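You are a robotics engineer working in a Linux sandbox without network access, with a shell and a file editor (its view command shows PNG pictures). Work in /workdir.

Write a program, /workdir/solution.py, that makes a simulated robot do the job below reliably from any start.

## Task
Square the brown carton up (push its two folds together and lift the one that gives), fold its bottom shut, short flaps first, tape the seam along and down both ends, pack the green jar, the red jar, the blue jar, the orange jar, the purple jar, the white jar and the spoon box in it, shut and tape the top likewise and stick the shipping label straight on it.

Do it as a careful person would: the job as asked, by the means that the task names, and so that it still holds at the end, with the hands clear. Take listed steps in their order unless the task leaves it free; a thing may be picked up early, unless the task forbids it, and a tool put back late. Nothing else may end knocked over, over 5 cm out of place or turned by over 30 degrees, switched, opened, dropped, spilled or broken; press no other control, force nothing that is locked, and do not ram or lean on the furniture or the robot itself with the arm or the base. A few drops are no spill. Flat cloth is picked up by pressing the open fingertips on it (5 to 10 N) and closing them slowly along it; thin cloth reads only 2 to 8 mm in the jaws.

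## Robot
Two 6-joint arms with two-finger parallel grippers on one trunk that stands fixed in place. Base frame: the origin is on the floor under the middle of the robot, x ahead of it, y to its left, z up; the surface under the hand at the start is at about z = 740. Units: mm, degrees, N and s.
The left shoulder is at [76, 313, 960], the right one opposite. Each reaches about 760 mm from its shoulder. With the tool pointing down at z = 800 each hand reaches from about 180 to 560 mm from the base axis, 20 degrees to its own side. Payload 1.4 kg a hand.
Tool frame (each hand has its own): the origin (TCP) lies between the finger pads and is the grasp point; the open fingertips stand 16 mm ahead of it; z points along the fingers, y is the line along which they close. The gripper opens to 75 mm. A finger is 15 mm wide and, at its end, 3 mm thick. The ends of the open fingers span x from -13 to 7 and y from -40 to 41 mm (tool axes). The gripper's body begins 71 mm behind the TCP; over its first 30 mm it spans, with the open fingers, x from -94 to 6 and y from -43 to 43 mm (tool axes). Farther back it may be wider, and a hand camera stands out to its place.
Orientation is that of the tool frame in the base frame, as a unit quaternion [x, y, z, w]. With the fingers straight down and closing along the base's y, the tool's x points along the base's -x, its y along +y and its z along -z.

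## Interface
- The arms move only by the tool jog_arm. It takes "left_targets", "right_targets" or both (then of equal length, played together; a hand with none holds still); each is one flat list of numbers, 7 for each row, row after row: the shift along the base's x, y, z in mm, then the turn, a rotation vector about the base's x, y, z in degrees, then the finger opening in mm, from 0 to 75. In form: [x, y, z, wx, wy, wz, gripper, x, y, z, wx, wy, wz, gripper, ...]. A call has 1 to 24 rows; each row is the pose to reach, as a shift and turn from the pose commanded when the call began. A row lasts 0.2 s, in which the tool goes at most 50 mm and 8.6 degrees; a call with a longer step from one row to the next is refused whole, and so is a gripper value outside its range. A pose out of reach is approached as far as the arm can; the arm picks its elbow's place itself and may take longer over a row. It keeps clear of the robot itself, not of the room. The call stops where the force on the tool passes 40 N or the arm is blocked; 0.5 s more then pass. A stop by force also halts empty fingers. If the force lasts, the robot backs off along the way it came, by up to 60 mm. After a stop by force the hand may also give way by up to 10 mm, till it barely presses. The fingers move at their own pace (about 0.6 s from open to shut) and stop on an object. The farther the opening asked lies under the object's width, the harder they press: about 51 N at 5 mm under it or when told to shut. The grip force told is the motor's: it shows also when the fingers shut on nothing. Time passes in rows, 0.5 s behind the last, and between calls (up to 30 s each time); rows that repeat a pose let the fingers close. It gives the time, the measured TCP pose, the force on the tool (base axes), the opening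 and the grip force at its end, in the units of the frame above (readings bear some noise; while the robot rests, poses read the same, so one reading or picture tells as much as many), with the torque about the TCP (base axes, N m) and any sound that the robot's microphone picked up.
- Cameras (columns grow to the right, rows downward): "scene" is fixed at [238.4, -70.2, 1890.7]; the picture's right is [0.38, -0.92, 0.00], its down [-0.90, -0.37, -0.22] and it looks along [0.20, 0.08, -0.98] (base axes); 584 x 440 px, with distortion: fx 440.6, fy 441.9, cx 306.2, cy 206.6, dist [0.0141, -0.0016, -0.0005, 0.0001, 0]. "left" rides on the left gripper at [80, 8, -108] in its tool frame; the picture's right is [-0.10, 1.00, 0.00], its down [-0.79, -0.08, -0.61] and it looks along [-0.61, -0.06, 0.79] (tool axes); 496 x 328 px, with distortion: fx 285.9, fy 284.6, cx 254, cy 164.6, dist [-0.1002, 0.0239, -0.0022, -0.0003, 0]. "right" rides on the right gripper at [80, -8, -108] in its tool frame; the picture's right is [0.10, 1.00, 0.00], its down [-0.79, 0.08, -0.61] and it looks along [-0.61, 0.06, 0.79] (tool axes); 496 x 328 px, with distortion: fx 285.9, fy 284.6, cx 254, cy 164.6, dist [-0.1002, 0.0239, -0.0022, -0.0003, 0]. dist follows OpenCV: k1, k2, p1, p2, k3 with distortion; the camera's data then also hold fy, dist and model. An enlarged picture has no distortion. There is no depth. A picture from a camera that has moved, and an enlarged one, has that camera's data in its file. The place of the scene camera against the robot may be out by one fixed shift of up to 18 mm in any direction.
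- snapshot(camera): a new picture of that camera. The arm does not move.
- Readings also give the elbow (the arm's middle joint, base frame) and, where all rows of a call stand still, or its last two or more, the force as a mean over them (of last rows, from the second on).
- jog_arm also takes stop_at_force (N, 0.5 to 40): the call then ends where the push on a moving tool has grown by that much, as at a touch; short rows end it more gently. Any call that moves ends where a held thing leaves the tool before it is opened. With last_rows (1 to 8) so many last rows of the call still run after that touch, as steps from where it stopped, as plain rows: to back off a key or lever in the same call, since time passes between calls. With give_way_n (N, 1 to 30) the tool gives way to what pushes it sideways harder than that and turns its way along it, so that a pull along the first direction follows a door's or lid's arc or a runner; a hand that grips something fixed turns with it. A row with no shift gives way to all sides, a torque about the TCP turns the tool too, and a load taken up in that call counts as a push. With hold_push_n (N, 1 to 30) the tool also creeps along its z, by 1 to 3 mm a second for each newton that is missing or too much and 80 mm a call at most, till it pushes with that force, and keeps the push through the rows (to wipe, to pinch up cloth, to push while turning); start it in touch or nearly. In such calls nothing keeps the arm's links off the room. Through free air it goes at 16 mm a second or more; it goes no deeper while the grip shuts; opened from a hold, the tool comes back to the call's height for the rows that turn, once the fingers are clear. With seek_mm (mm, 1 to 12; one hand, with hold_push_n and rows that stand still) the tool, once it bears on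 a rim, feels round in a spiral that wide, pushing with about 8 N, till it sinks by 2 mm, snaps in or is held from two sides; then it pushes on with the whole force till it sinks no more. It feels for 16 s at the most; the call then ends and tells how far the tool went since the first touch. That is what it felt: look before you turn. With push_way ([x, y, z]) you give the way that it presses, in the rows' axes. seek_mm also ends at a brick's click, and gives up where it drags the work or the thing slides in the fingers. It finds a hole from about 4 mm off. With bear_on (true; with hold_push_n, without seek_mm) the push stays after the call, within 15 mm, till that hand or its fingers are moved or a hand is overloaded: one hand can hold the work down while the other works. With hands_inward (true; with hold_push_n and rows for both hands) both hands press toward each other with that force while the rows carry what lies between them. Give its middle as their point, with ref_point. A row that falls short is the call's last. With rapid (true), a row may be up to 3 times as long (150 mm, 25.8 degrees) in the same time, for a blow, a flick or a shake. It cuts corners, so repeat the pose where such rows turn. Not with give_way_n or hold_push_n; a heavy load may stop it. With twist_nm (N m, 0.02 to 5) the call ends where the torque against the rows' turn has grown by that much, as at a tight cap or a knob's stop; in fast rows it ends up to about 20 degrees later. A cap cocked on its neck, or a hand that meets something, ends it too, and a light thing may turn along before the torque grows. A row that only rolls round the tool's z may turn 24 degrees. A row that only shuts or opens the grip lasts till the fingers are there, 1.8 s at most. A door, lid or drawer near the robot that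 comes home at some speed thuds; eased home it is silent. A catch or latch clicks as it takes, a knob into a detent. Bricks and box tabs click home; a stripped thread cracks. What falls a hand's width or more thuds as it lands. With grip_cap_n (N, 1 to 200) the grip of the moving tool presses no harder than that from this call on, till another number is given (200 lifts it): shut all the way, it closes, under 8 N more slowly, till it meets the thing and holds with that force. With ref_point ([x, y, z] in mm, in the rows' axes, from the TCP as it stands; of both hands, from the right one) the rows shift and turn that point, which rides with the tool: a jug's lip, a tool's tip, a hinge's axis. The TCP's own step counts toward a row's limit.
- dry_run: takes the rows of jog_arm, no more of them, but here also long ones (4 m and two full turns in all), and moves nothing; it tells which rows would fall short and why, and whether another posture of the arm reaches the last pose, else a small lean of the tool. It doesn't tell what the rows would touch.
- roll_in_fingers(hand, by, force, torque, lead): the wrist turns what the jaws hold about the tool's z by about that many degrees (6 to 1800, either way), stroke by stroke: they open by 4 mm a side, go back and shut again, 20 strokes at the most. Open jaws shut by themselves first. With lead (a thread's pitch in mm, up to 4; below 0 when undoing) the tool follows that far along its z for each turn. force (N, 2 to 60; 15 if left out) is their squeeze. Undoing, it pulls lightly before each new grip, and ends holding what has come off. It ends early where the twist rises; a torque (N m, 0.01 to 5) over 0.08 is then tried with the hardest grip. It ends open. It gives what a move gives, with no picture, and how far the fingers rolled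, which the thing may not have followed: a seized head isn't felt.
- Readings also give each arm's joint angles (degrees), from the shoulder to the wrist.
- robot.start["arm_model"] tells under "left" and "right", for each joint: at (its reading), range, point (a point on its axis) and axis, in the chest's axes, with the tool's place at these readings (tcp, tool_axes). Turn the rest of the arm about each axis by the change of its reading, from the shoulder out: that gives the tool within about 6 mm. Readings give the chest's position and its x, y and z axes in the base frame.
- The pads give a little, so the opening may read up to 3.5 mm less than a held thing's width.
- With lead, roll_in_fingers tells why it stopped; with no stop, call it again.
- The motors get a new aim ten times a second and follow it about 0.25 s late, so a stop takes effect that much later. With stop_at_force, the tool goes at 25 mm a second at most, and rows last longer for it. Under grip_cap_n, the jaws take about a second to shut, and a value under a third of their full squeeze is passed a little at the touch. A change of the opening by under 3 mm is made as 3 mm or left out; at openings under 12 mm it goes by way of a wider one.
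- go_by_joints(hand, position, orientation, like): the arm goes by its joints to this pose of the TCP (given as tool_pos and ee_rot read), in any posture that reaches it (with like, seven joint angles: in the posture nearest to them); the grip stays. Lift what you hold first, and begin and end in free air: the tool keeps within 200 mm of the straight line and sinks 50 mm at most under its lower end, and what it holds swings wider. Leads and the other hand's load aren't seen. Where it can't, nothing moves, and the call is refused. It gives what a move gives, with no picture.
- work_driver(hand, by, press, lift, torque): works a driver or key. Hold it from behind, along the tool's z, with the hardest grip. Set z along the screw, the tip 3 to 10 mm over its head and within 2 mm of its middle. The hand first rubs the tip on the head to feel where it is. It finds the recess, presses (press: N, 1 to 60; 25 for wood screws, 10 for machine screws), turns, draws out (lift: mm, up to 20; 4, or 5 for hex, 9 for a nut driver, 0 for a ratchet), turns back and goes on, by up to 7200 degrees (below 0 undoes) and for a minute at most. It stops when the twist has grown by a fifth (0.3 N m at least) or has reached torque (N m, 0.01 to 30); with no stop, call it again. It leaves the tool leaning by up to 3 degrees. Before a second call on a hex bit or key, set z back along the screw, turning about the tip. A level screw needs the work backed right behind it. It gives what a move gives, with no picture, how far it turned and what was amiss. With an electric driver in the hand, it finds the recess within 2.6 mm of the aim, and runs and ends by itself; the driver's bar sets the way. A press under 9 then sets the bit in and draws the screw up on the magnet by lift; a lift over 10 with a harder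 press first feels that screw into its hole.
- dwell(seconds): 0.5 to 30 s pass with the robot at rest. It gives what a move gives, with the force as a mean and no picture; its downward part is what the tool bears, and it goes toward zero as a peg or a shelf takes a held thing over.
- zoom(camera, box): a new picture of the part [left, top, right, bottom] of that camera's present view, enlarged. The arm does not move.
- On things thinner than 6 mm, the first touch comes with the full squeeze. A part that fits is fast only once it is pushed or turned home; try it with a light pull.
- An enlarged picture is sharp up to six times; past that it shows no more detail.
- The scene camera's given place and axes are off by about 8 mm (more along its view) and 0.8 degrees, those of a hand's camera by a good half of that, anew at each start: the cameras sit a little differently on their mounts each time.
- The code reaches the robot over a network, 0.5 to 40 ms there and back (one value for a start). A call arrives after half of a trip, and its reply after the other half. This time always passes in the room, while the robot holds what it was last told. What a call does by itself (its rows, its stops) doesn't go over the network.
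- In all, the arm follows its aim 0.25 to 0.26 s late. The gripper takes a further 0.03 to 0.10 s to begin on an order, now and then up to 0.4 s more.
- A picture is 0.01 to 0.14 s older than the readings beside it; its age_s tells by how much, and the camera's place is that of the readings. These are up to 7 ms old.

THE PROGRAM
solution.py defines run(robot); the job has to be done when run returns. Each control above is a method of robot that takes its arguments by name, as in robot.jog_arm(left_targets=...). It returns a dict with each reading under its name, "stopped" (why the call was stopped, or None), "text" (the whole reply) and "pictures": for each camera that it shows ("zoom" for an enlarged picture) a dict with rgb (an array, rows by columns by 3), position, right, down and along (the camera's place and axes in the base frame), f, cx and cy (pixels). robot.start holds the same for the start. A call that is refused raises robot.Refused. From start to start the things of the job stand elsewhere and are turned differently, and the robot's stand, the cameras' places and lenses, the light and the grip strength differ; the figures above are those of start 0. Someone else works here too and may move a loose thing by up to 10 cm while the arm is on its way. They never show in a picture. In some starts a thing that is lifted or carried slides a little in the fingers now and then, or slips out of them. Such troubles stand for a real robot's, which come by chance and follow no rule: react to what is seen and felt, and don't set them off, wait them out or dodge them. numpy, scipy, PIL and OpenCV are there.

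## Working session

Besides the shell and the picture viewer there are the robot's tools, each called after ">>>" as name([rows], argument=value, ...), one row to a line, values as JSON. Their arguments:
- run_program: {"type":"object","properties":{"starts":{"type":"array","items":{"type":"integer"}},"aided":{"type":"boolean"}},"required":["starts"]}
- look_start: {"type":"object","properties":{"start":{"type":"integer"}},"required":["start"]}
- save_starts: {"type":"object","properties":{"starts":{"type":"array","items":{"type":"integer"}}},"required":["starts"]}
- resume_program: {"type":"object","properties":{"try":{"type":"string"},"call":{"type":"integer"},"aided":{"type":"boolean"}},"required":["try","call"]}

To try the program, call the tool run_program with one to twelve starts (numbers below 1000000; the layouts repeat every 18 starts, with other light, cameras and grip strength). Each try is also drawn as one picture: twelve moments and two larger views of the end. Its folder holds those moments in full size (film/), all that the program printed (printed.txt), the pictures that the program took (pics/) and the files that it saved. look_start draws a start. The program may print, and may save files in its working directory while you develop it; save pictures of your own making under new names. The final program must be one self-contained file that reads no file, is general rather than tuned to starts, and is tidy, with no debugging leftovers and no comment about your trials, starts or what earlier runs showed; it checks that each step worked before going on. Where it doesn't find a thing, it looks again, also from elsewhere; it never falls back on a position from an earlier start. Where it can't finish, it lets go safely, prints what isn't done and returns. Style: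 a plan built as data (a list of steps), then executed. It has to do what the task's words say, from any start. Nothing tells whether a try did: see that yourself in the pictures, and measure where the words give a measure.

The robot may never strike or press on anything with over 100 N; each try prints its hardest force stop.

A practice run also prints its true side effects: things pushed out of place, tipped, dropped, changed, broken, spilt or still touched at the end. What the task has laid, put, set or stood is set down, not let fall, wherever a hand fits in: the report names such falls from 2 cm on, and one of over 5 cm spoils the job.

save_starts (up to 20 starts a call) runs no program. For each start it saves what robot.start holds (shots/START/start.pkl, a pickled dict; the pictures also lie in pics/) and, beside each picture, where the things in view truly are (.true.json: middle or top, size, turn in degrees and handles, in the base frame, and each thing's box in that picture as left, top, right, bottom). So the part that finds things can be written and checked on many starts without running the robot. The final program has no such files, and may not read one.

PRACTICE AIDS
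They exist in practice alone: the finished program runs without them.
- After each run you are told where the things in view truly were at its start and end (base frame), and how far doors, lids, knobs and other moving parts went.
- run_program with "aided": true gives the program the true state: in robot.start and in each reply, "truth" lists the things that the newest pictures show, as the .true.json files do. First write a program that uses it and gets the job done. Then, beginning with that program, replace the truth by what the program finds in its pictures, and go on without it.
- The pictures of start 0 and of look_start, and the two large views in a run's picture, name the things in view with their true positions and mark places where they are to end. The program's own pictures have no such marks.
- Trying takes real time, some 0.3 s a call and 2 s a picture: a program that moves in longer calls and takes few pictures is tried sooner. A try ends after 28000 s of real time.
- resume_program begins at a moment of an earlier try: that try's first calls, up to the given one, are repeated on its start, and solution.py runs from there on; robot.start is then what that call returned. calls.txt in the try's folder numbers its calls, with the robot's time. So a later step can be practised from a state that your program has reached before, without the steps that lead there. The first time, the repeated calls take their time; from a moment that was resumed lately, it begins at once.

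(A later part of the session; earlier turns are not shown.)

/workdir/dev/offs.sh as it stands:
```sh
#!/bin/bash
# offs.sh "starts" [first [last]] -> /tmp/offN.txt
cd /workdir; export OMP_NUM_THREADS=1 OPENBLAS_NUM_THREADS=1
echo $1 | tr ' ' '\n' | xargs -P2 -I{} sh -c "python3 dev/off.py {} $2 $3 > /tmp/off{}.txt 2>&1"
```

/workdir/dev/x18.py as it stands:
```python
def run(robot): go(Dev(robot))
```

```bash
cd /workdir
dmesg 2>/dev/null | tail -3; cat /sys/fs/cgroup/memory.events 2>/dev/null; cat /sys/fs/cgroup/memory.max; tail -3 runs/059_start4/out.txt; cut -c1-170 runs/059_start14/out.txt
```

```text
== 0 measure the arms against the carton and the board [call 0 t=0 real 0]
== 1 find the things on the table [call 96 t=134 real 135]
== 0 measure the arms against the carton and the board [call 0 t=0 real 0]
== 1 find the things on the table [call 101 t=153 real 158]
green jar 0.81 red jar 0.85 blue jar 0.79 orange jar 0.78 purple jar 0.87 white jar 0.63 == 2 feel the height of the table [call 148 t=246 real 237]
touch left [398.8 181.3 738.3]
touch left [519.5 199.2 736.9]
touch right [ 378.4 -240.7  738.9]
touch right [ 459.8 -319.9  737.9]
after [np.float64(739.4), np.float64(738.7), np.float64(739.6), np.float64(738.3)]
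gauge[ 2.3 -1.4 -0. ] gre[0 -0] red[0 1] blu[-2 -0] ora[0 1] pur[1 -0] whi[-1 -0] spo[-1 0] fla[2 -2] gun[1 0] lab[-1 -0] yaw[-0.2  0.1 -0.7 -1.3]
== 3 square the carton up [call 228 t=342 real 309]
[241] squeezed(1,) |L p[516 159 746] e[-2 -8 3] F[ -2.1 -16.    1.3] w0 |R p[484 -194 751] e[1 9 1] F[ 1.6 16.7  0.4] w36
     lw=2 rw=2 [518 53 742] y-90 t0
[242] squeezed(2, 3, 4) |L p[519 164 746] e[1 -3 2] F[ -1.3 -12.1   1.9] w0 |R p[481 -186 817] e[-2 -2 -2] F[ 1.4 12.9 -0.9] w35
     lw=2 rw=2 [518 53 742] y-90 t0
[243] squeezed(3, 2, 1, 0) |L p[518 167 744] e[0 1 0] F[-0.  -0.5 -0.7] w0 |R p[482 -205 749] e[-2 -1 -0] F[0.2 0.2 0.4] w34
     lw=2 rw=2 [518 53 742] y-90 t0
[246] squeezed(1,) |L p[515 159 746] e[-2 -8 2] F[ -1.6 -16.5   1.1] w0 |R p[482 -194 749] e[-1 9 1] F[ 1.2 15.8  2. ] w36
     lw=2 rw=2 [518 53 742] y-90 t0
[247] squeezed(2, 3, 4) |L p[519 160 747] e[1 -6 4] F[ -0.8 -12.3   0.3] w0 |R p[483 -178 818] e[-0 6 1] F[ 1.3 11.4 -2.8] w35
     lw=30 rw=30 [518 53 742] y-90 t0
[248] squeezed(5, 6, 7) |L p[518 163 770] e[0 -2 1] F[-0.5 -5.2  0.8] w0 |R p[486 -147 859] e[2 -2 0] F[ 1.   6.6 -3.2] w35
     lw=57 rw=57 [518 53 742] y-90 t0
[249] squeezed(8, 9) |L p[521 42 769] e[4 8 -2] F[-1.  -8.8 -0.4] w0 |R p[485 -229 883] e[1 2 2] F[ 0.6  4.  -2.9] w34
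     lw=74 rw=74 [518 53 742] y-90 t0
[250] squeezed(10, 11) |L p[520 38 748] e[2 2 -1] F[-0.5 -4.5  1.1] w0 |R p[490 -154 893] e[6 12 7] F[ 0.  -0.3 -5.2] w34
     lw=102 rw=102 [518 53 742] y-90 t0
[263] over |L p[517 136 879] e[-1 -0 -0] F[ 0.1 -0.  -0.2] w0 |R p[484 -85 848] e[-0 5 6] F[ 1.2 -0.2 -6.5] w34
     lw=135 rw=135 [518 53 742] y-90 t0
== 4 stand it bottom up [call 274 t=434 real 382]
stand -inf 1.41
carry [420 -20 860] [90] [np.float64(2.17), np.float64(1.33)]
[278] carried |L p[495 47 872] e[-3 -2 0] F[ 0.  -5.9  0.5] w0 |R p[494 -178 871] e[-4 3 -0] F[-0.2  2.9  1.8] w0
     lw=89 rw=89 [469 -67 797] y-91 t20
[280] carried |L p[396 94 892] e[1 -2 3] F[-0.4 -6.7 -0.9] w0 |R p[396 -133 889] e[0 2 1] F[-0.1  3.1  1.6] w0
     lw=89 rw=89 [320 -20 874] y-89 t78
[282] carried |L p[419 93 861] e[-1 -2 2] F[ 0.1 -5.5  0. ] w0 |R p[420 -133 859] e[-0 2 1] F[-0.1  3.1  1.6] w0
     lw=88 rw=88 [341 -19 858] y-89 t89
   box [410 -20 860] [89] err [1 -6 -4] yaw -2.4 [4 1 2 -7]     lw=88 rw=88 [341 -19 857] y-89 t88
== 5 fold the bottom shut [call 302 t=501 real 445]
flaps [np.float64(1.97), np.float64(1.97)]
[306] pushed |L p[413 108 851] e[-1 7 -2] F[ 0.1  2.2 -2.2] w62 |R p[409 -147 851] e[1 -6 -2] F[-1.8 -3.6  2.1] w62
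     lw=87 rw=87 lbf=158 rbf=160 rtf=2 [343 -16 857] y-90 t88
   box [422 -18 860] [90] err [3 5 -4] yaw 0.1 [92 -5 93 4]     lw=87 rw=87 lbf=88 rbf=89 [342 -17 857] y-90 t88
short [7 7] seen [92 -5 93 4]
flaps [np.float64(1.8), np.float64(2.0)]
[321] pushed |L p[432 -11 908] e[-3 8 -7] F[-0.2 -1.2 -7.7] w0 |R p[404 -20 907] e[-4 -2 -6] F[ 0.3  0.3 -8. ] w0
     lw=87? rw=88 bbf=90 lbf=90 rbf=90 fbf=90 [340 63 857] y-89 t88
   box [416 61 860] [93] err [8 1 -4] yaw 1.8 [88 48 88 53]     lw=87 rw=87 bbf=48 lbf=90 rbf=90? fbf=48 [340 63 857] y-89 t88
short [11 8] seen [88 48 88 53]
== 6 tape the bottom [call 341 t=597 real 523]
stand -inf 1.87
carry [440 -60 860] [133] [np.float64(2.21), np.float64(2.16)]
[345] carried |L p[396 141 902] e[-1 -3 0] F[ 0.7 -4.1  1.4] w0 |R p[444 -79 903] e[-5 3 -0] F[ 0.4  8.2 -1.7] w0
     lw=88 rw=88 bbf=48? lbf=88 rbf=89 fbf=48? [343 14 872] y-77 t89
[347] carried |L p[363 24 905] e[1 -2 3] F[ 5.7 -6.4 -2. ] w0 |R p[516 -142 902] e[-4 1 -2] F[-3.1  4.   1.7] w0
     lw=88 rw=88 bbf=48? lbf=88 rbf=89 fbf=48 [380 -115 873] y-46 t90
[349] carried |L p[365 24 889] e[2 -2 6] F[ 10.9 -11.6  -8.1] w0 |R p[517 -142 886] e[-3 1 0] F[-3.3  5.3  0.6] w0
     lw=88 rw=88 bbf=48? lbf=88 rbf=89 fbf=48 [381 -116 862] y-46 t90
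   box [437 -61 860] [134] err [3 2 0] yaw 0.5 [88 48 84 49]     lw=88? rw=88 bbf=48 lbf=88 rbf=89 fbf=48 [381 -116 861] y-46 t90
gun turn 1.9204665436642667 [397 -397 769] [58]
gun check True [-1 1 0]
gun check True [0 -1 0]
tape [np.float64(2.03), np.float64(1.69)]
[395] borne |L p[369 10 906] e[-9 10 -4] F[  0.7  -1.3 -15.6] w42
     lw=88 rw=88? bbf=90 lbf=90 rbf=89? fbf=90 [376 -112 864] y-46 t89
1 roller [-109 -0 -47] e [95] axis [-1 100 -0] F [ 6.9 -2.1 -2.7] felt [ 6.1 -1.  -1.1] w 21.8     lw=88 rw=88? bbf=90 lbf=90 rbf=89? fbf=90 [371 -107 866] y-46 t88
[403] ['heard: rip, rip']
[404] ['heard: rip']
7 roller [-75 15 5] e [78] axis [6 100 4] F [ 7.5  0.6 -0.9] felt [ 8.   0.6 -4.2] w 21.9     lw=88 rw=88? bbf=90 lbf=90 rbf=89? fbf=90 [353 -88 881] y-47 t89
[407] ['heard: rip, snap']
9 roller [82 17 -6] e [50] axis [-0 100 6] F [ 3.4  0.7 -1.3] felt [ 4.2 -0.3 -2.2] w 21.8     lw=88? rw=92 bbf=53 lbf=90? rbf=89 fbf=54 [256 1 821] y-45 t67
[422] borne |L p[422 45 890] e[1 11 -12] F[-0.9  0.3 -6.7] w0
tape the bottom: the left hand slid off the lid
   at expect:25 < bear_down:1819 < tape:1871 < tape_seam:2320 < attempt:2408 [422]
     lw=88? rw=92 bbf=53 lbf=90? rbf=89 fbf=54? [256 1 821] y-44 t67
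   box [299 100 860] [143] err [-21 23 -36] yaw 4.5 [90 86 90 85]     lw=92 rw=92? bbf=53 lbf=89 rbf=89? fbf=56? [259 6 824] y-41 t69
stand -inf -inf
tape the bottom: there is no room for the carton
   at expect:25 < stand_box:2245 < tape_seam:2311 < attempt:2408 [450]
     lw=92 rw=92? bbf=53 lbf=89 rbf=89? fbf=56? [259 6 824] y-41 t69
tape the bottom: there is no room for the hands
   at expect:25 < best:655 < look:870 < locate:1126 < find_box:1153 < find_box:2551 < attempt:2407 [455]
     lw=92? rw=92? bbf=53 lbf=89 rbf=89 fbf=56? [259 6 824] y-41 t69cat: /sys/fs/cgroup/memory.max: No such file or directory
```

```bash
cd /workdir; ls; wc -l src/*.py
```

```text
__pycache__
dev
pics
runs
shots
solution.py
src
start0
   179 src/a_geometry.py
   124 src/b_arm.py
   354 src/c_motion.py
    64 src/d_carton.py
   149 src/e_sight.py
   117 src/f_calibrate.py
   194 src/g_find.py
   165 src/h_survey.py
   338 src/m_fold.py
   197 src/n_tape.py
   196 src/o_pack.py
    92 src/p_label.py
   193 src/q_steps.py
    64 src/r_plan.py
  2426 total
```

```bash
cd /workdir; cat src/a_geometry.py src/b_arm.py
```

```text
"""Square, fold, tape, pack and label a shipping carton with two soft-jointed arms.

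Lengths are in mm, angles in degrees, forces in N. A pose is a 4 x 4 matrix in the base frame;
most functions also take whole arrays of poses, so that many ways of doing a step can be
compared at once.
"""
import copy
import itertools
import re
from collections import namedtuple

import cv2
import numpy as np
from scipy import ndimage, sparse, spatial
from scipy.optimize import least_squares
from scipy.spatial.transform import Rotation


class Trouble(Exception):
    """A step could not be done, or did not have its effect."""


def expect(holds, otherwise):
    if not holds:
        raise Trouble(otherwise)


# ---------------------------------------------------------------------------------------------
# Geometry
# ---------------------------------------------------------------------------------------------

X, Y, Z = np.eye(3)
DOWN = np.diag([-1.0, 1.0, -1.0, 1.0])
TABLE = 740.0


def vec(*parts):
    return np.stack(np.broadcast_arrays(*parts), -1).astype(float)


def sin(angle):
    return np.sin(np.radians(angle))


def cos(angle):
    return np.cos(np.radians(angle))


def atan2(y, x):
    return np.degrees(np.arctan2(y, x))


def wrap(angle, period=360):
    return (angle + period / 2) % period - period / 2


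def norm(v):
    return np.linalg.norm(v, axis=-1)


def unit(v):
    return np.asarray(v, float) / norm(v)[..., None]


def shift(*parts):
    """A pure shift, from a vector or from its three parts."""
    offset = vec(*parts) if len(parts) == 3 else np.asarray(parts[0], float)
    pose = np.broadcast_to(np.eye(4), offset.shape[:-1] + (4, 4)).copy()
    pose[..., :3, 3] = offset
    return pose


def rot(axis, angle):
    """A pure turn about a unit axis."""
    cross = np.zeros((4, 4))
    cross[:3, :3] = np.cross(np.eye(3), axis)
    angle = np.asarray(angle, float)[..., None, None]
    return np.eye(4) + sin(angle) * cross + (1 - cos(angle)) * (cross @ cross)


def twist(numbers):
    """The pose given by a shift and a rotation vector."""
    numbers = np.asarray(numbers, float)
    pose = shift(numbers[..., :3])
    pose[..., :3, :3] = Rotation.from_rotvec(numbers[..., 3:6], degrees=True).as_matrix()
    return pose


def turn_between(a, b):
    """The rotation vector, in base axes, that takes pose a to pose b."""
    turn = b[..., :3, :3] @ np.swapaxes(a[..., :3, :3], -1, -2)
    return Rotation.from_matrix(turn).as_rotvec(degrees=True)


def blend(a, b, share):
    """The poses at these shares of the straight way from a to b."""
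    share = np.asarray(share, float)[..., None]
    pose = twist(np.concatenate([share * np.zeros(3), share * turn_between(a, b)], -1)) @ a
    pose[..., :3, 3] = place(a) + share * (place(b) - place(a))
    return pose


def inv(pose):
    back = np.zeros_like(pose)
    back[..., :3, :3] = np.swapaxes(pose[..., :3, :3], -1, -2)
    back[..., :3, 3] = -np.einsum('...ij,...j->...i', back[..., :3, :3], place(pose))
    back[..., 3, 3] = 1
    return back


def place(pose):
    return pose[..., :3, 3]


def heading(pose):
    return atan2(pose[..., 1, 0], pose[..., 0, 0])


def along(pose, direction):
    return np.einsum('...ij,...j->...i', pose[..., :3, :3], np.asarray(direction, float))


def at(pose, point):
    return along(pose, point) + place(pose)


def on_table(x, y, yaw=0):
    return shift(x, y, TABLE) @ rot(Z, yaw)


def choices(**ranges):
    """All combinations of the named values, as one column of shape (n, 1) for each name."""
    columns = np.array(list(itertools.product(*ranges.values())), float).T[..., None]
    return namedtuple('Choices', ranges)(*columns)


Solid = namedtuple('Solid', 'pose half rounding', defaults=(0,))


def block(pose, low, high):
    """The solid between two corners given in this frame."""
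    low, high = np.asarray(low, float), np.asarray(high, float)
    return Solid(pose @ shift((low + high) / 2), np.abs(high - low) / 2)


def drum(pose, radius, height):
    """An upright cylinder standing on the origin of this frame."""
    return Solid(pose @ shift(0, 0, height / 2), vec(radius, radius, height / 2), radius)


def distance(solid, points):
    """Signed distances of points (..., n, 3) from a solid."""
    local = (points - place(solid.pose)[..., None, :]) @ solid.pose[..., :3, :3]
    x, y, z = np.moveaxis(np.abs(local) - solid.half + solid.rounding * (X + Y), -1, 0)
    side = np.hypot(np.maximum(x, 0), np.maximum(y, 0)) + np.minimum(np.maximum(x, y), 0)
    side -= solid.rounding
    return np.hypot(np.maximum(side, 0), np.maximum(z, 0)) + np.minimum(np.maximum(side, z), 0)


def gap(balls, solids):
    """The least room between balls (..., n, 4: centre and radius) and the solids."""
    least = np.full(balls.shape[:-2], 999.0)
    for solid in solids:
        least = np.minimum(least, (distance(solid, balls[..., :3]) - balls[..., 3]).min(-1))
    return least


def gap_between(a, b):
    """The least room between two sets of balls."""
    apart = norm(a[..., :, None, :3] - b[..., None, :, :3])
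    return (apart - a[..., :, None, 3] - b[..., None, :, 3]).min((-1, -2))


def carried(pose, balls):
    """Balls given in a frame, in the base frame."""
    centres = balls[..., :3] @ np.swapaxes(pose[..., :3, :3], -1, -2) + place(pose)[..., None, :]
    return np.concatenate([centres, np.broadcast_to(balls[..., 3:], centres.shape[:-1] + (1,))], -1)


# ---------------------------------------------------------------------------------------------
# The arms: kinematics and shape
# ---------------------------------------------------------------------------------------------

HANDS = ('left', 'right')
OTHER = {'left': 'right', 'right': 'left'}
SIDE = {'left': -1, 'right': 1}
BASE = {hand: vec(60, -300 * side, 960) for hand, side in SIDE.items()}
JOINT_LOW = vec(-148, -88, 2, -88, 2, -118)
JOINT_HIGH = vec(173, 118, 175, 88, 178, 118)
STIFFNESS = vec(300, 330, 250, 12, 12, 10) * 1000
UPPER_ARM, FOREARM, WRIST, WRIST_TO_TCP = 264, vec(-60, 0, 245), 74, vec(44, 0, 166.3)
LINK_WEIGHTS = ((1, 14.4, (0, 0, 132)), (2, 9.6, (-30, 0, 122)), (3, 4.6, (0, 0, 37)),
                (4, 3.9, (0, 0, 20)), (5, 6.9, (5, 0, 80)))
FLEX_PER_NM = vec(0, 0.05, 0.02, 0.3, 0.3, 0)
PLAY = vec(0, 0.1, 0, 0.1, 0.1, 0.2)
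TIP = 16
FINGER_PROFILE = ((1.5, 3, -6), (12, 5.6, -15), (23, 8, -25), (36, 12.5, -36), (48, 17, -47),
                  (60, 21, -66), (71, 24, -93))


def joint_axes(hand):
    side = SIDE[hand]
    return np.array([side * Z, Y, Y, Y, side * X, side * Z])


def link_frames(hand, joints):
    """The frames of the six links, each with its origin on its joint."""
    angles = np.moveaxis(joints - vec(0, 0, 0, 0, 90, 0), -1, 0)
    offsets = (BASE[hand], 20 * X, UPPER_ARM * Z, FOREARM, WRIST * Z, 0 * Z)
    frames, frame = [], np.eye(4)
    for offset, axis, angle in zip(offsets, joint_axes(hand), angles):
        frame = frame @ shift(offset) @ rot(axis, angle)
        frames.append(frame)
    return frames


def forward(hand, joints):
    return link_frames(hand, joints)[5] @ shift(WRIST_TO_TCP)


def inverse(hand, pose):
    """The joint angles for a pose; the elbow angle is negative where it is too far away."""
    wrist = at(pose, -WRIST_TO_TCP) - BASE[hand]
    swing = atan2(wrist[..., 1], wrist[..., 0])
    local = rot(Z, -swing) @ pose
    lean = np.degrees(np.arcsin(np.clip(-local[..., 1, 2], -1, 1)))
    slope = wrap(atan2(local[..., 0, 2], local[..., 2, 2]) - 120) + 120
    roll = heading(rot(X, -lean) @ rot(Y, -slope) @ local)
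    out = np.hypot(wrist[..., 0], wrist[..., 1]) - 20 - WRIST * sin(slope)
    up = wrist[..., 2] - WRIST * cos(slope)
    lower, crank = norm(FOREARM), atan2(-FOREARM[0], FOREARM[2])
    cosine = (out ** 2 + up ** 2 - UPPER_ARM ** 2 - lower ** 2) / (2 * UPPER_ARM * lower)
    bend = np.degrees(np.arccos(np.clip(cosine, -1, 1)))
    shoulder = atan2(out, up) - atan2(lower * sin(bend), UPPER_ARM + lower * cos(bend))
    elbow = np.where(cosine < 1, bend + crank, -100 * cosine)
    side = SIDE[hand]
    return vec(side * swing, shoulder, elbow, slope - shoulder - elbow, 90 + side * lean, side * roll)


def joint_room(joints):
    """Degrees left before the nearest joint limit; a nearly straight elbow counts as one."""
    room = np.minimum(joints - JOINT_LOW, JOINT_HIGH - joints)
    return np.minimum(room.min(-1), (joints[..., 2] - 22) / 2)


def joint_torques(hand, frames, point, force, link=5):
    """What a force at a point of this link does to each joint, in N mm."""
    torques = [(along(frame, axis) * np.cross(point - place(frame), force)).sum(-1) * (n <= link)
               for n, (frame, axis) in enumerate(zip(frames, joint_axes(hand)))]
    return vec(*torques)


def flex(hand, joints):
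    """How far the arm's own weight bends the joints beyond their readings."""
    frames = link_frames(hand, joints)
    torque = sum(joint_torques(hand, frames, at(frames[link], middle), -weight * Z, link)
                 for link, weight, middle in LINK_WEIGHTS) / 1000
    return FLEX_PER_NM * torque + PLAY * np.tanh(torque / 0.1)


def finger_shape():
    """Balls that fill one finger, its inner face at y = 0; the first two are its tip."""
    return np.array([(x, thick / 2, TIP - depth, thick / 2)
                     for depth, thick, back in FINGER_PROFILE
                     for x in np.linspace(7 - thick / 2, back + thick / 2, 2 + int(depth ** 0.5 / 2.4))])


def finger_edges():
    """Points along the four edges of one finger."""
    depths, thick, back = np.array(FINGER_PROFILE).T
    return np.array([(x, y, TIP - depth) for depth in range(0, 72, 4)
                     for x in (7, np.interp(depth, depths, back)) for y in (0, np.interp(depth, depths, thick))])


FINGER, FINGER_EDGES = finger_shape(), finger_edges()
HAND_BODY = np.array(
    [(x, y, -80, 14) for x in (-81, -56, -31, -6) for y in (-29, 0, 29)]
    + [(x, y, z, 2) for x in (-93, 6) for y in (-41, 41) for z in (-72, -90)]
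    + [(-44, 0, z, 29) for z in (-110, -145, -180)] + [(-85, 0, -104, 14)]
    + [(x, 0, -127, 8) for x in (0, 20, 40, 60)] + [(90, 0, -125, 24)], float)
LINK_SHAPES = {1: np.array([(0, 0, z, 42) for z in (90, 180, 264)], float),
               2: np.array([(-60, 0, z, 42) for z in (10, 70, 130, 190, 245)], float),
               3: np.array([(-40, 0, 30, 38), (-65, 0, 74, 40)], float)}


def finger_balls(opening, first=0):
    """Both fingers in the tool frame, from ball number `first` on."""
    one = FINGER[first:] + np.asarray(opening, float)[..., None, None] * vec(0, 0.5, 0, 0)
    return np.concatenate([one, one * vec(1, -1, 1, 1)], -2)


def body_balls(hand, joints):
    """The arm and the hand without its fingers."""
    frames = link_frames(hand, joints)
    parts = [carried(frames[link], shape) for link, shape in LINK_SHAPES.items()]
    return np.concatenate(parts + [carried(frames[5] @ shift(WRIST_TO_TCP), HAND_BODY)], -2)


def arm_balls(hand, pose, opening):
    fingers = carried(pose, finger_balls(opening))
    return np.concatenate([body_balls(hand, inverse(hand, pose)), fingers], -2)
```

```bash
cd /workdir; cat src/c_motion.py
```

```text
# ---------------------------------------------------------------------------------------------
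# Moving the arms. Aims are true poses; the errors of the readings and the give of the soft
# joints under a load or a wanted push are made up for in the commands.
# ---------------------------------------------------------------------------------------------

Aim = namedtuple('Aim', 'pose opening force', defaults=(None, (0, 0, 0)))
Option = namedtuple('Option', 'merit number way opening')
Load = namedtuple('Load', 'name grasp weight middle balls')
NO_LOAD = Load(None, None, 0, 0 * Z, np.zeros((0, 4)))
ROWS_PER_CALL, ROW_SHIFT, ROW_TURN = 24, 48, 8.3
GOOD, FAIR = 1.6, 1.0
HOME = vec(-10, -5, 95, 70, 90, 0)
TRUNK = [block(np.eye(4), (-200, -490, 780), (156, 490, 856)), drum(shift(-80, 0, 850), 68, 1000)]
MOUNTS = [drum(shift(base - 110 * Z), 56, 162) for base in BASE.values()]


JOINTS, CAMERA, FOOT = slice(0, 6), slice(6, 12), slice(12, 18)
USUAL_ERRORS = np.r_[np.zeros(16), -0.7, 0]


def foot_error(hand, errors):
    return shift(BASE[hand]) @ twist(errors[..., FOOT]) @ shift(-BASE[hand])


def true_pose(hand, joints, errors):
    """Where the tool is at these readings, given the errors of the joints, the camera and the arm's foot."""
    return foot_error(hand, errors) @ forward(hand, joints + errors[..., JOINTS] + flex(hand, joints))


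class Arm:
    """One arm: what it reads, what it was told, and how its readings err."""

    def __init__(self, hand, reply):
        self.hand, self.errors, self.load, self.contact = hand, USUAL_ERRORS, NO_LOAD, TIP * Z
        self.read(reply)
        self.opening, self.mount = 75, inv(self.reading) @ camera_pose(reply['pictures'][hand])
        self.accept()

    def read(self, reply):
        self.joints = np.delete(np.array(reply[self.hand + '_joint angles'], float), 2)
        self.reading = shift(reply[self.hand + '_tool_pos'])
        self.reading[:3, :3] = Rotation.from_quat(reply[self.hand + '_ee_rot']).as_matrix()
        self.width = reply[self.hand + '_width']

    def accept(self):
        """After a stop the robot takes the measured pose as the commanded one."""
        self.command, self.aim, self.force = self.reading, self.pose, np.zeros(3)

    @property
    def pose(self):
        rounding = place(self.reading) - place(forward(self.hand, self.joints))
        return shift(rounding) @ true_pose(self.hand, self.joints, self.errors)

    def joints_for(self, pose):
        return inverse(self.hand, inv(foot_error(self.hand, self.errors)) @ pose) - self.errors[JOINTS]

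    def pose_for(self, joints):
        return foot_error(self.hand, self.errors) @ forward(self.hand, joints + self.errors[JOINTS])

    def lead(self, joints, force):
        """How far the command must lead the joints to bear the load and push with this force."""
        frames = link_frames(self.hand, joints)
        tool = frames[5] @ shift(WRIST_TO_TCP)
        torque = (joint_torques(self.hand, frames, at(tool, self.contact), force)
                  + joint_torques(self.hand, frames, at(tool, self.load.middle), self.load.weight * Z))
        return np.degrees(torque / STIFFNESS)

    def command_for(self, pose, force):
        joints = self.joints_for(pose)
        joints = joints - flex(self.hand, joints)
        joints = joints + self.lead(joints, force)
        if (joints < JOINT_LOW).any() or (joints > JOINT_HIGH).any():
            raise Trouble(f'the {self.hand} arm cannot reach')
        return forward(self.hand, joints)

    def push(self):
        """The force that the contact point exerts, from how far the joints trail the command."""
        idle = self.lead(self.joints, np.zeros(3))
        trail = inverse(self.hand, self.command) - self.joints - idle
        return np.linalg.lstsq((self.lead(self.joints, np.eye(3)) - idle).T, trail, rcond=None)[0]

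    def trunk_room(self, joints):
        """The room from the trunk as the robot itself reckons it, by its readings."""
        return gap(arm_balls(self.hand, forward(self.hand, joints), 75)[..., 3:, :], TRUNK + MOUNTS) - 14

    def balls(self, pose=None, opening=None):
        pose = self.aim if pose is None else pose
        own = arm_balls(self.hand, pose, self.opening if opening is None else opening)
        return np.concatenate([own, carried(pose, self.load.balls)], -2)


class Cell:
    """The robot in its room."""

    def __init__(self, robot):
        self.robot = robot
        self.arms = {hand: Arm(hand, robot.start) for hand in HANDS}
        self.things = {'table': [block(np.eye(4), (-300, -1500, 600), (1500, 1500, TABLE))], 'robot': TRUNK}
        self.flat, self.sleeve, self.opened = None, None, FLAT_ANGLE
        self.box, self.upper, self.lower, self.bottom_up = None, UPRIGHT, UPRIGHT, False
        self.gun = self.gun_home = self.label = self.board = self.table = None
        self.items, self.packed, self.views = {}, [], []

    def call(self, control, **arguments):
        reply = getattr(self.robot, control)(**arguments)
        if 'left_joint angles' in reply:
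            for arm in self.arms.values():
                arm.read(reply)
        return reply

    def set_box(self, pose=None, upper=None, lower=None):
        """Notes where the box is and how its flaps stand; a box that is turned over swaps its two ends."""
        self.box = self.box if pose is None else pose
        self.upper, self.lower = upper or self.upper, lower or self.lower
        if self.box[2, 2] < -0.5:
            self.box, self.upper, self.lower = self.box @ rot(X, 180), self.lower, self.upper
            self.bottom_up = not self.bottom_up
        self.things['carton'] = box_solids(self.box, self.upper, self.lower)

    def set_item(self, name, pose):
        self.items[name], self.things[name] = pose, item_solids(name, pose)

    def set_sleeve(self, base, angle):
        self.sleeve, self.opened, self.things['carton'] = base, angle, sleeve_solids(base, angle)

    def set_gun(self, pose):
        self.gun, self.things['gun'] = pose, gun_solids(pose)

    def inside_table(self, points):
        """How far points lie inside the part of the table that is known because things stood on it."""
        return np.minimum(points[..., :2] - self.table[0], self.table[1] - points[..., :2]).min(-1)

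    def supposed(self, without=(), box=None, upper=None):
        """A copy to plan with: without some things, or with the box or its flaps set otherwise."""
        cell = copy.copy(self)
        cell.things = {name: solids for name, solids in self.things.items() if name not in without}
        cell.items = dict(self.items)
        if box is not None or upper is not None:
            cell.set_box(box, upper)
        return cell

    def solids(self, *without):
        return [solid for name, parts in self.things.items() if name not in without for solid in parts]

    def move(self, speed=30, hold=0, stop_at_force=None, **ways):
        """Takes each named hand through its aims, in step with the other, at `speed` mm a row.

        Tells whether a touch ended the move; any other stop is trouble.
        """
        ways = {hand: [way] if isinstance(way, Aim) else list(way) for hand, way in ways.items()}
        now = {hand: Aim(self.arms[hand].aim, self.arms[hand].opening, self.arms[hand].force)
               for hand in ways}
        rows = []
        for aims in zip(*ways.values()):
            goal = {hand: Aim(now[hand].pose if aim.pose is None else aim.pose,
                              now[hand].opening if aim.opening is None else aim.opening,
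                              np.asarray(aim.force, float)) for hand, aim in zip(ways, aims)}
            count = max(max(norm(place(goal[hand].pose) - place(now[hand].pose)) / speed,
                            norm(turn_between(now[hand].pose, goal[hand].pose)) / min(7.5, speed / 3),
                            norm(goal[hand].force - now[hand].force) / 4, 1) for hand in ways)
            for share in np.linspace(0, 1, int(count + 0.99) + 1)[1:]:
                rows.append({hand: Aim(blend(now[hand].pose, goal[hand].pose, share), goal[hand].opening,
                                       now[hand].force + share * (goal[hand].force - now[hand].force))
                             for hand in ways})
            now = goal
        return self.play(rows + rows[-1:] * hold, stop_at_force)

    def play(self, rows, stop_at_force=None):
        """Sends rows of aims to the robot, adding rows wherever a step would be too long."""
        hands = list(rows[0])
        commands, last = [], {hand: self.arms[hand].command for hand in hands}
        for row in rows:
            goal = {hand: self.arms[hand].command_for(aim.pose, aim.force) for hand, aim in row.items()}
            count = max(max(norm(place(goal[hand]) - place(last[hand])) / ROW_SHIFT,
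                            norm(turn_between(last[hand], goal[hand])) / ROW_TURN) for hand in hands)
            commands += [(row, {hand: blend(last[hand], goal[hand], share) for hand in hands})
                         for share in np.linspace(0, 1, int(count) + 2)[1:]]
            last = goal
        options = {'stop_at_force': stop_at_force} if stop_at_force else {}
        for first in range(0, len(commands), ROWS_PER_CALL):
            part = commands[first:first + ROWS_PER_CALL]
            for hand in hands:
                start = self.arms[hand].command
                options[hand + '_targets'] = [
                    float(number) for row, poses in part for number in
                    (*place(poses[hand] - start), *turn_between(start, poses[hand]), row[hand].opening)]
            reply = self.call('jog_arm', **options)
            row, poses = part[-1]
            for hand in hands:
                arm = self.arms[hand]
                (arm.aim, arm.opening, arm.force), arm.command = row[hand], poses[hand]
            if reply['stopped'] or re.search('commanded pose is now|out of reach', reply['text']):
                for hand in hands:
                    self.arms[hand].accept()
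                if stop_at_force and 'limit' not in str(reply['stopped']):
                    return True
                raise Trouble(reply['stopped'] or 'an arm fell short of its aim')
        return False

    def felt(self, hand):
        """The mean force that a resting hand exerts on its surroundings, less what it carries."""
        reply = self.call('dwell', seconds=0.6)
        return -np.array(reply[hand + '_mean force']) - self.arms[hand].load.weight * Z

    def press(self, hand, direction, force, most=20):
        """Creeps on in this direction until the hand presses with the force; tells how far it went."""
        arm, gone = self.arms[hand], 0
        while gone < most and (missing := force - self.felt(hand) @ direction) > 0:
            step = np.clip(missing / 3, 0.7, 2)
            gone += step
            self.move(**{hand: Aim(shift(step * direction) @ arm.aim, None, arm.force)})
        return gone

    def grip(self, hand, opening):
        arm = self.arms[hand]
        self.move(hold=3, **{hand: Aim(None, opening, arm.force)})
        return arm.width

    def room(self, hand, poses, opening, without=(), touched=(), pushed=()):
        """Joint room (degrees) and free room (mm) of ways (n, k, 4, 4) for one hand.

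        Things named in `without` are left out. The fingertips may reach the solids in `touched`,
        the whole fingers those in `pushed`.
        """
        arm = self.arms[hand]
        joints = arm.joints_for(poses)
        joint = joint_room(joints).min(-1)
        free, good = np.full(len(poses), -99.0), joint > 0
        poses, opening = poses[good], np.broadcast_to(opening, poses.shape[:2])[good]
        body = np.concatenate([body_balls(hand, inverse(hand, poses)), carried(poses, arm.load.balls)], -2)
        solids = self.solids('table', *without)
        near = list(touched) + self.things['table']
        free[good] = np.min([gap(body, [*solids, *near, *pushed]), gap(carried(poses, finger_balls(opening)), solids),
                             3 * gap(carried(poses, finger_balls(opening, 6)), near),
                             arm.trunk_room(joints[good])], 0).min(-1)
        return joint, free

    def options(self, hand, poses, opening, cost=0, **scene):
        """The feasible ones of several ways (n, k, 4, 4) for one hand, the best first."""
        merits = merit(*self.room(hand, poses, opening, **scene)) - np.ravel(cost)
        opening = np.broadcast_to(opening, poses.shape[:2])
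        return [Option(merits[n], n, poses[n], opening[n])
                for n in np.argsort(-merits)[:40] if np.isfinite(merits[n])]

    def pair(self, left=None, right=None):
        """The best options for two hands that keep apart, and their merit; a hand with none stands still."""
        options = {hand: given if given is not None else
                   [Option(2.3, 0, self.arms[hand].aim[None], self.arms[hand].opening)]
                   for hand, given in zip(HANDS, (left, right))}
        balls = {hand: [self.arms[hand].balls(option.way, option.opening) for option in options[hand]]
                 for hand in HANDS}
        sums = sorted(((weakest(a.merit, b.merit), i, j) for i, a in enumerate(options['left'])
                       for j, b in enumerate(options['right'])), reverse=True)
        record, picks = -np.inf, None
        for total, i, j in sums[:600]:
            if total <= record:
                break
            apart = gap_between(balls['left'][i], balls['right'][j]).min()
            if apart > 6 and (score := total - max(0, 0.7 - apart / 35)) > record:
                record, picks = score, {'left': options['left'][i], 'right': options['right'][j]}
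        return record, picks

    def choose(self, hand, poses, opening, cost=0, **scene):
        """The best of several ways for one hand, with the other standing still."""
        return best(self.pair(**{hand: self.options(hand, poses, opening, cost, **scene)}))[hand]

    def travel(self, hand, pose, opening=None, without=()):
        """Takes a hand to a pose by a way that keeps clear of everything known."""
        arm = self.arms[hand]
        opening = arm.opening if opening is None else opening
        solids, other = self.solids(*without), self.arms[OTHER[hand]].balls()

        def clearance(joints):
            balls = arm.balls(arm.pose_for(joints), max(opening, arm.opening))
            return np.min([gap(balls, solids), gap_between(balls, other) - 10, arm.trunk_room(joints)], 0)

        ends = np.array([arm.aim, pose])
        raised = shift(0, 0, vec(0, 50, 110, 190))[:, None] @ ends
        nodes = arm.joints_for(raised.reshape(-1, 4, 4))
        spread = np.random.default_rng(0).normal(0, 25, (90, 6))
        nodes = np.vstack([nodes, HOME, (nodes[0] + nodes[1] + HOME) / 3 + spread,
                           nodes[:2].repeat(15, 0) + spread[:30] / 2])
        nodes = nodes[(joint_room(nodes) > 4) | (np.arange(len(nodes)) < 2)]
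        for wanted in (30, 15, 5):
            corners = find_way(nodes, clearance, wanted)
            if corners is not None:
                break
        else:
            raise Trouble(f'no free way for the {hand} arm')
        rows = []
        for a, b in zip(corners, corners[1:]):
            poses = arm.pose_for(np.linspace(a, b, 20))
            count = max(norm(np.diff(place(poses), axis=0)).max() / (25 if arm.load.weight else 40),
                        norm(turn_between(poses[:-1], poses[1:])).max() / 7.5) * 19
            poses = arm.pose_for(np.linspace(a, b, int(count) + 2)[1:])
            rows += [{hand: Aim(step, opening, np.zeros(3))} for step in (*poses, poses[-1])]
        self.play(rows)

    def go_home(self, *hands):
        for hand in hands:
            self.travel(hand, self.arms[hand].pose_for(HOME))


def find_way(nodes, clearance, wanted):
    """The shortest chain of joint-space nodes from node 0 to node 1 that has enough room.

    Near the two ends, which may lie close to things, the room only has to grow steadily.
    """
    weights = vec(1, 1, 1, 0.5, 0.5, 0.3)
    lengths = norm((nodes[:, None] - nodes) * weights) + 10
    at_ends, checked = clearance(nodes[:2]) - 3, set()
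    for _ in range(150):
        total, before = sparse.csgraph.dijkstra(lengths, indices=1, return_predecessors=True)
        if not np.isfinite(total[0]):
            return None
        chain = [0]
        while chain[-1] != 1:
            chain.append(before[chain[-1]])
        for a, b in zip(chain, chain[1:]):
            if (a, b) in checked:
                continue
            steps = np.linspace(nodes[a], nodes[b], int(lengths[a, b] / 1.5))
            from_ends = norm((steps[:, None] - nodes[:2]) * weights)
            if (clearance(steps) < np.minimum(wanted, (at_ends + from_ends).min(-1))).any():
                lengths[a, b] = lengths[b, a] = np.inf
                break
            checked.add((a, b))
        else:
            return nodes[chain]
    return None


def merit(joint, free):
    """How good a way with this joint room and free room is; about 2 where both are ample."""
    score = np.minimum(joint / 12, 1) + np.minimum(free / 15, 1)
    score = score + (np.minimum(joint, 30) + np.minimum(free, 40)) / 300
    return np.where((joint > 3) & (free > 0), score, -np.inf)


def weakest(*merits):
    """The merit of several ways that are all needed."""
    return (min(merits) + sum(merits) / len(merits)) / 2


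def top(scored):
    """The (merit, plan) pair with the highest merit."""
    return max(scored, key=lambda entry: entry[0], default=(-np.inf, None))


def best(*scored):
    score, plan = top(scored)
    expect(np.isfinite(score), 'there is no room for the hands')
    return plan
```

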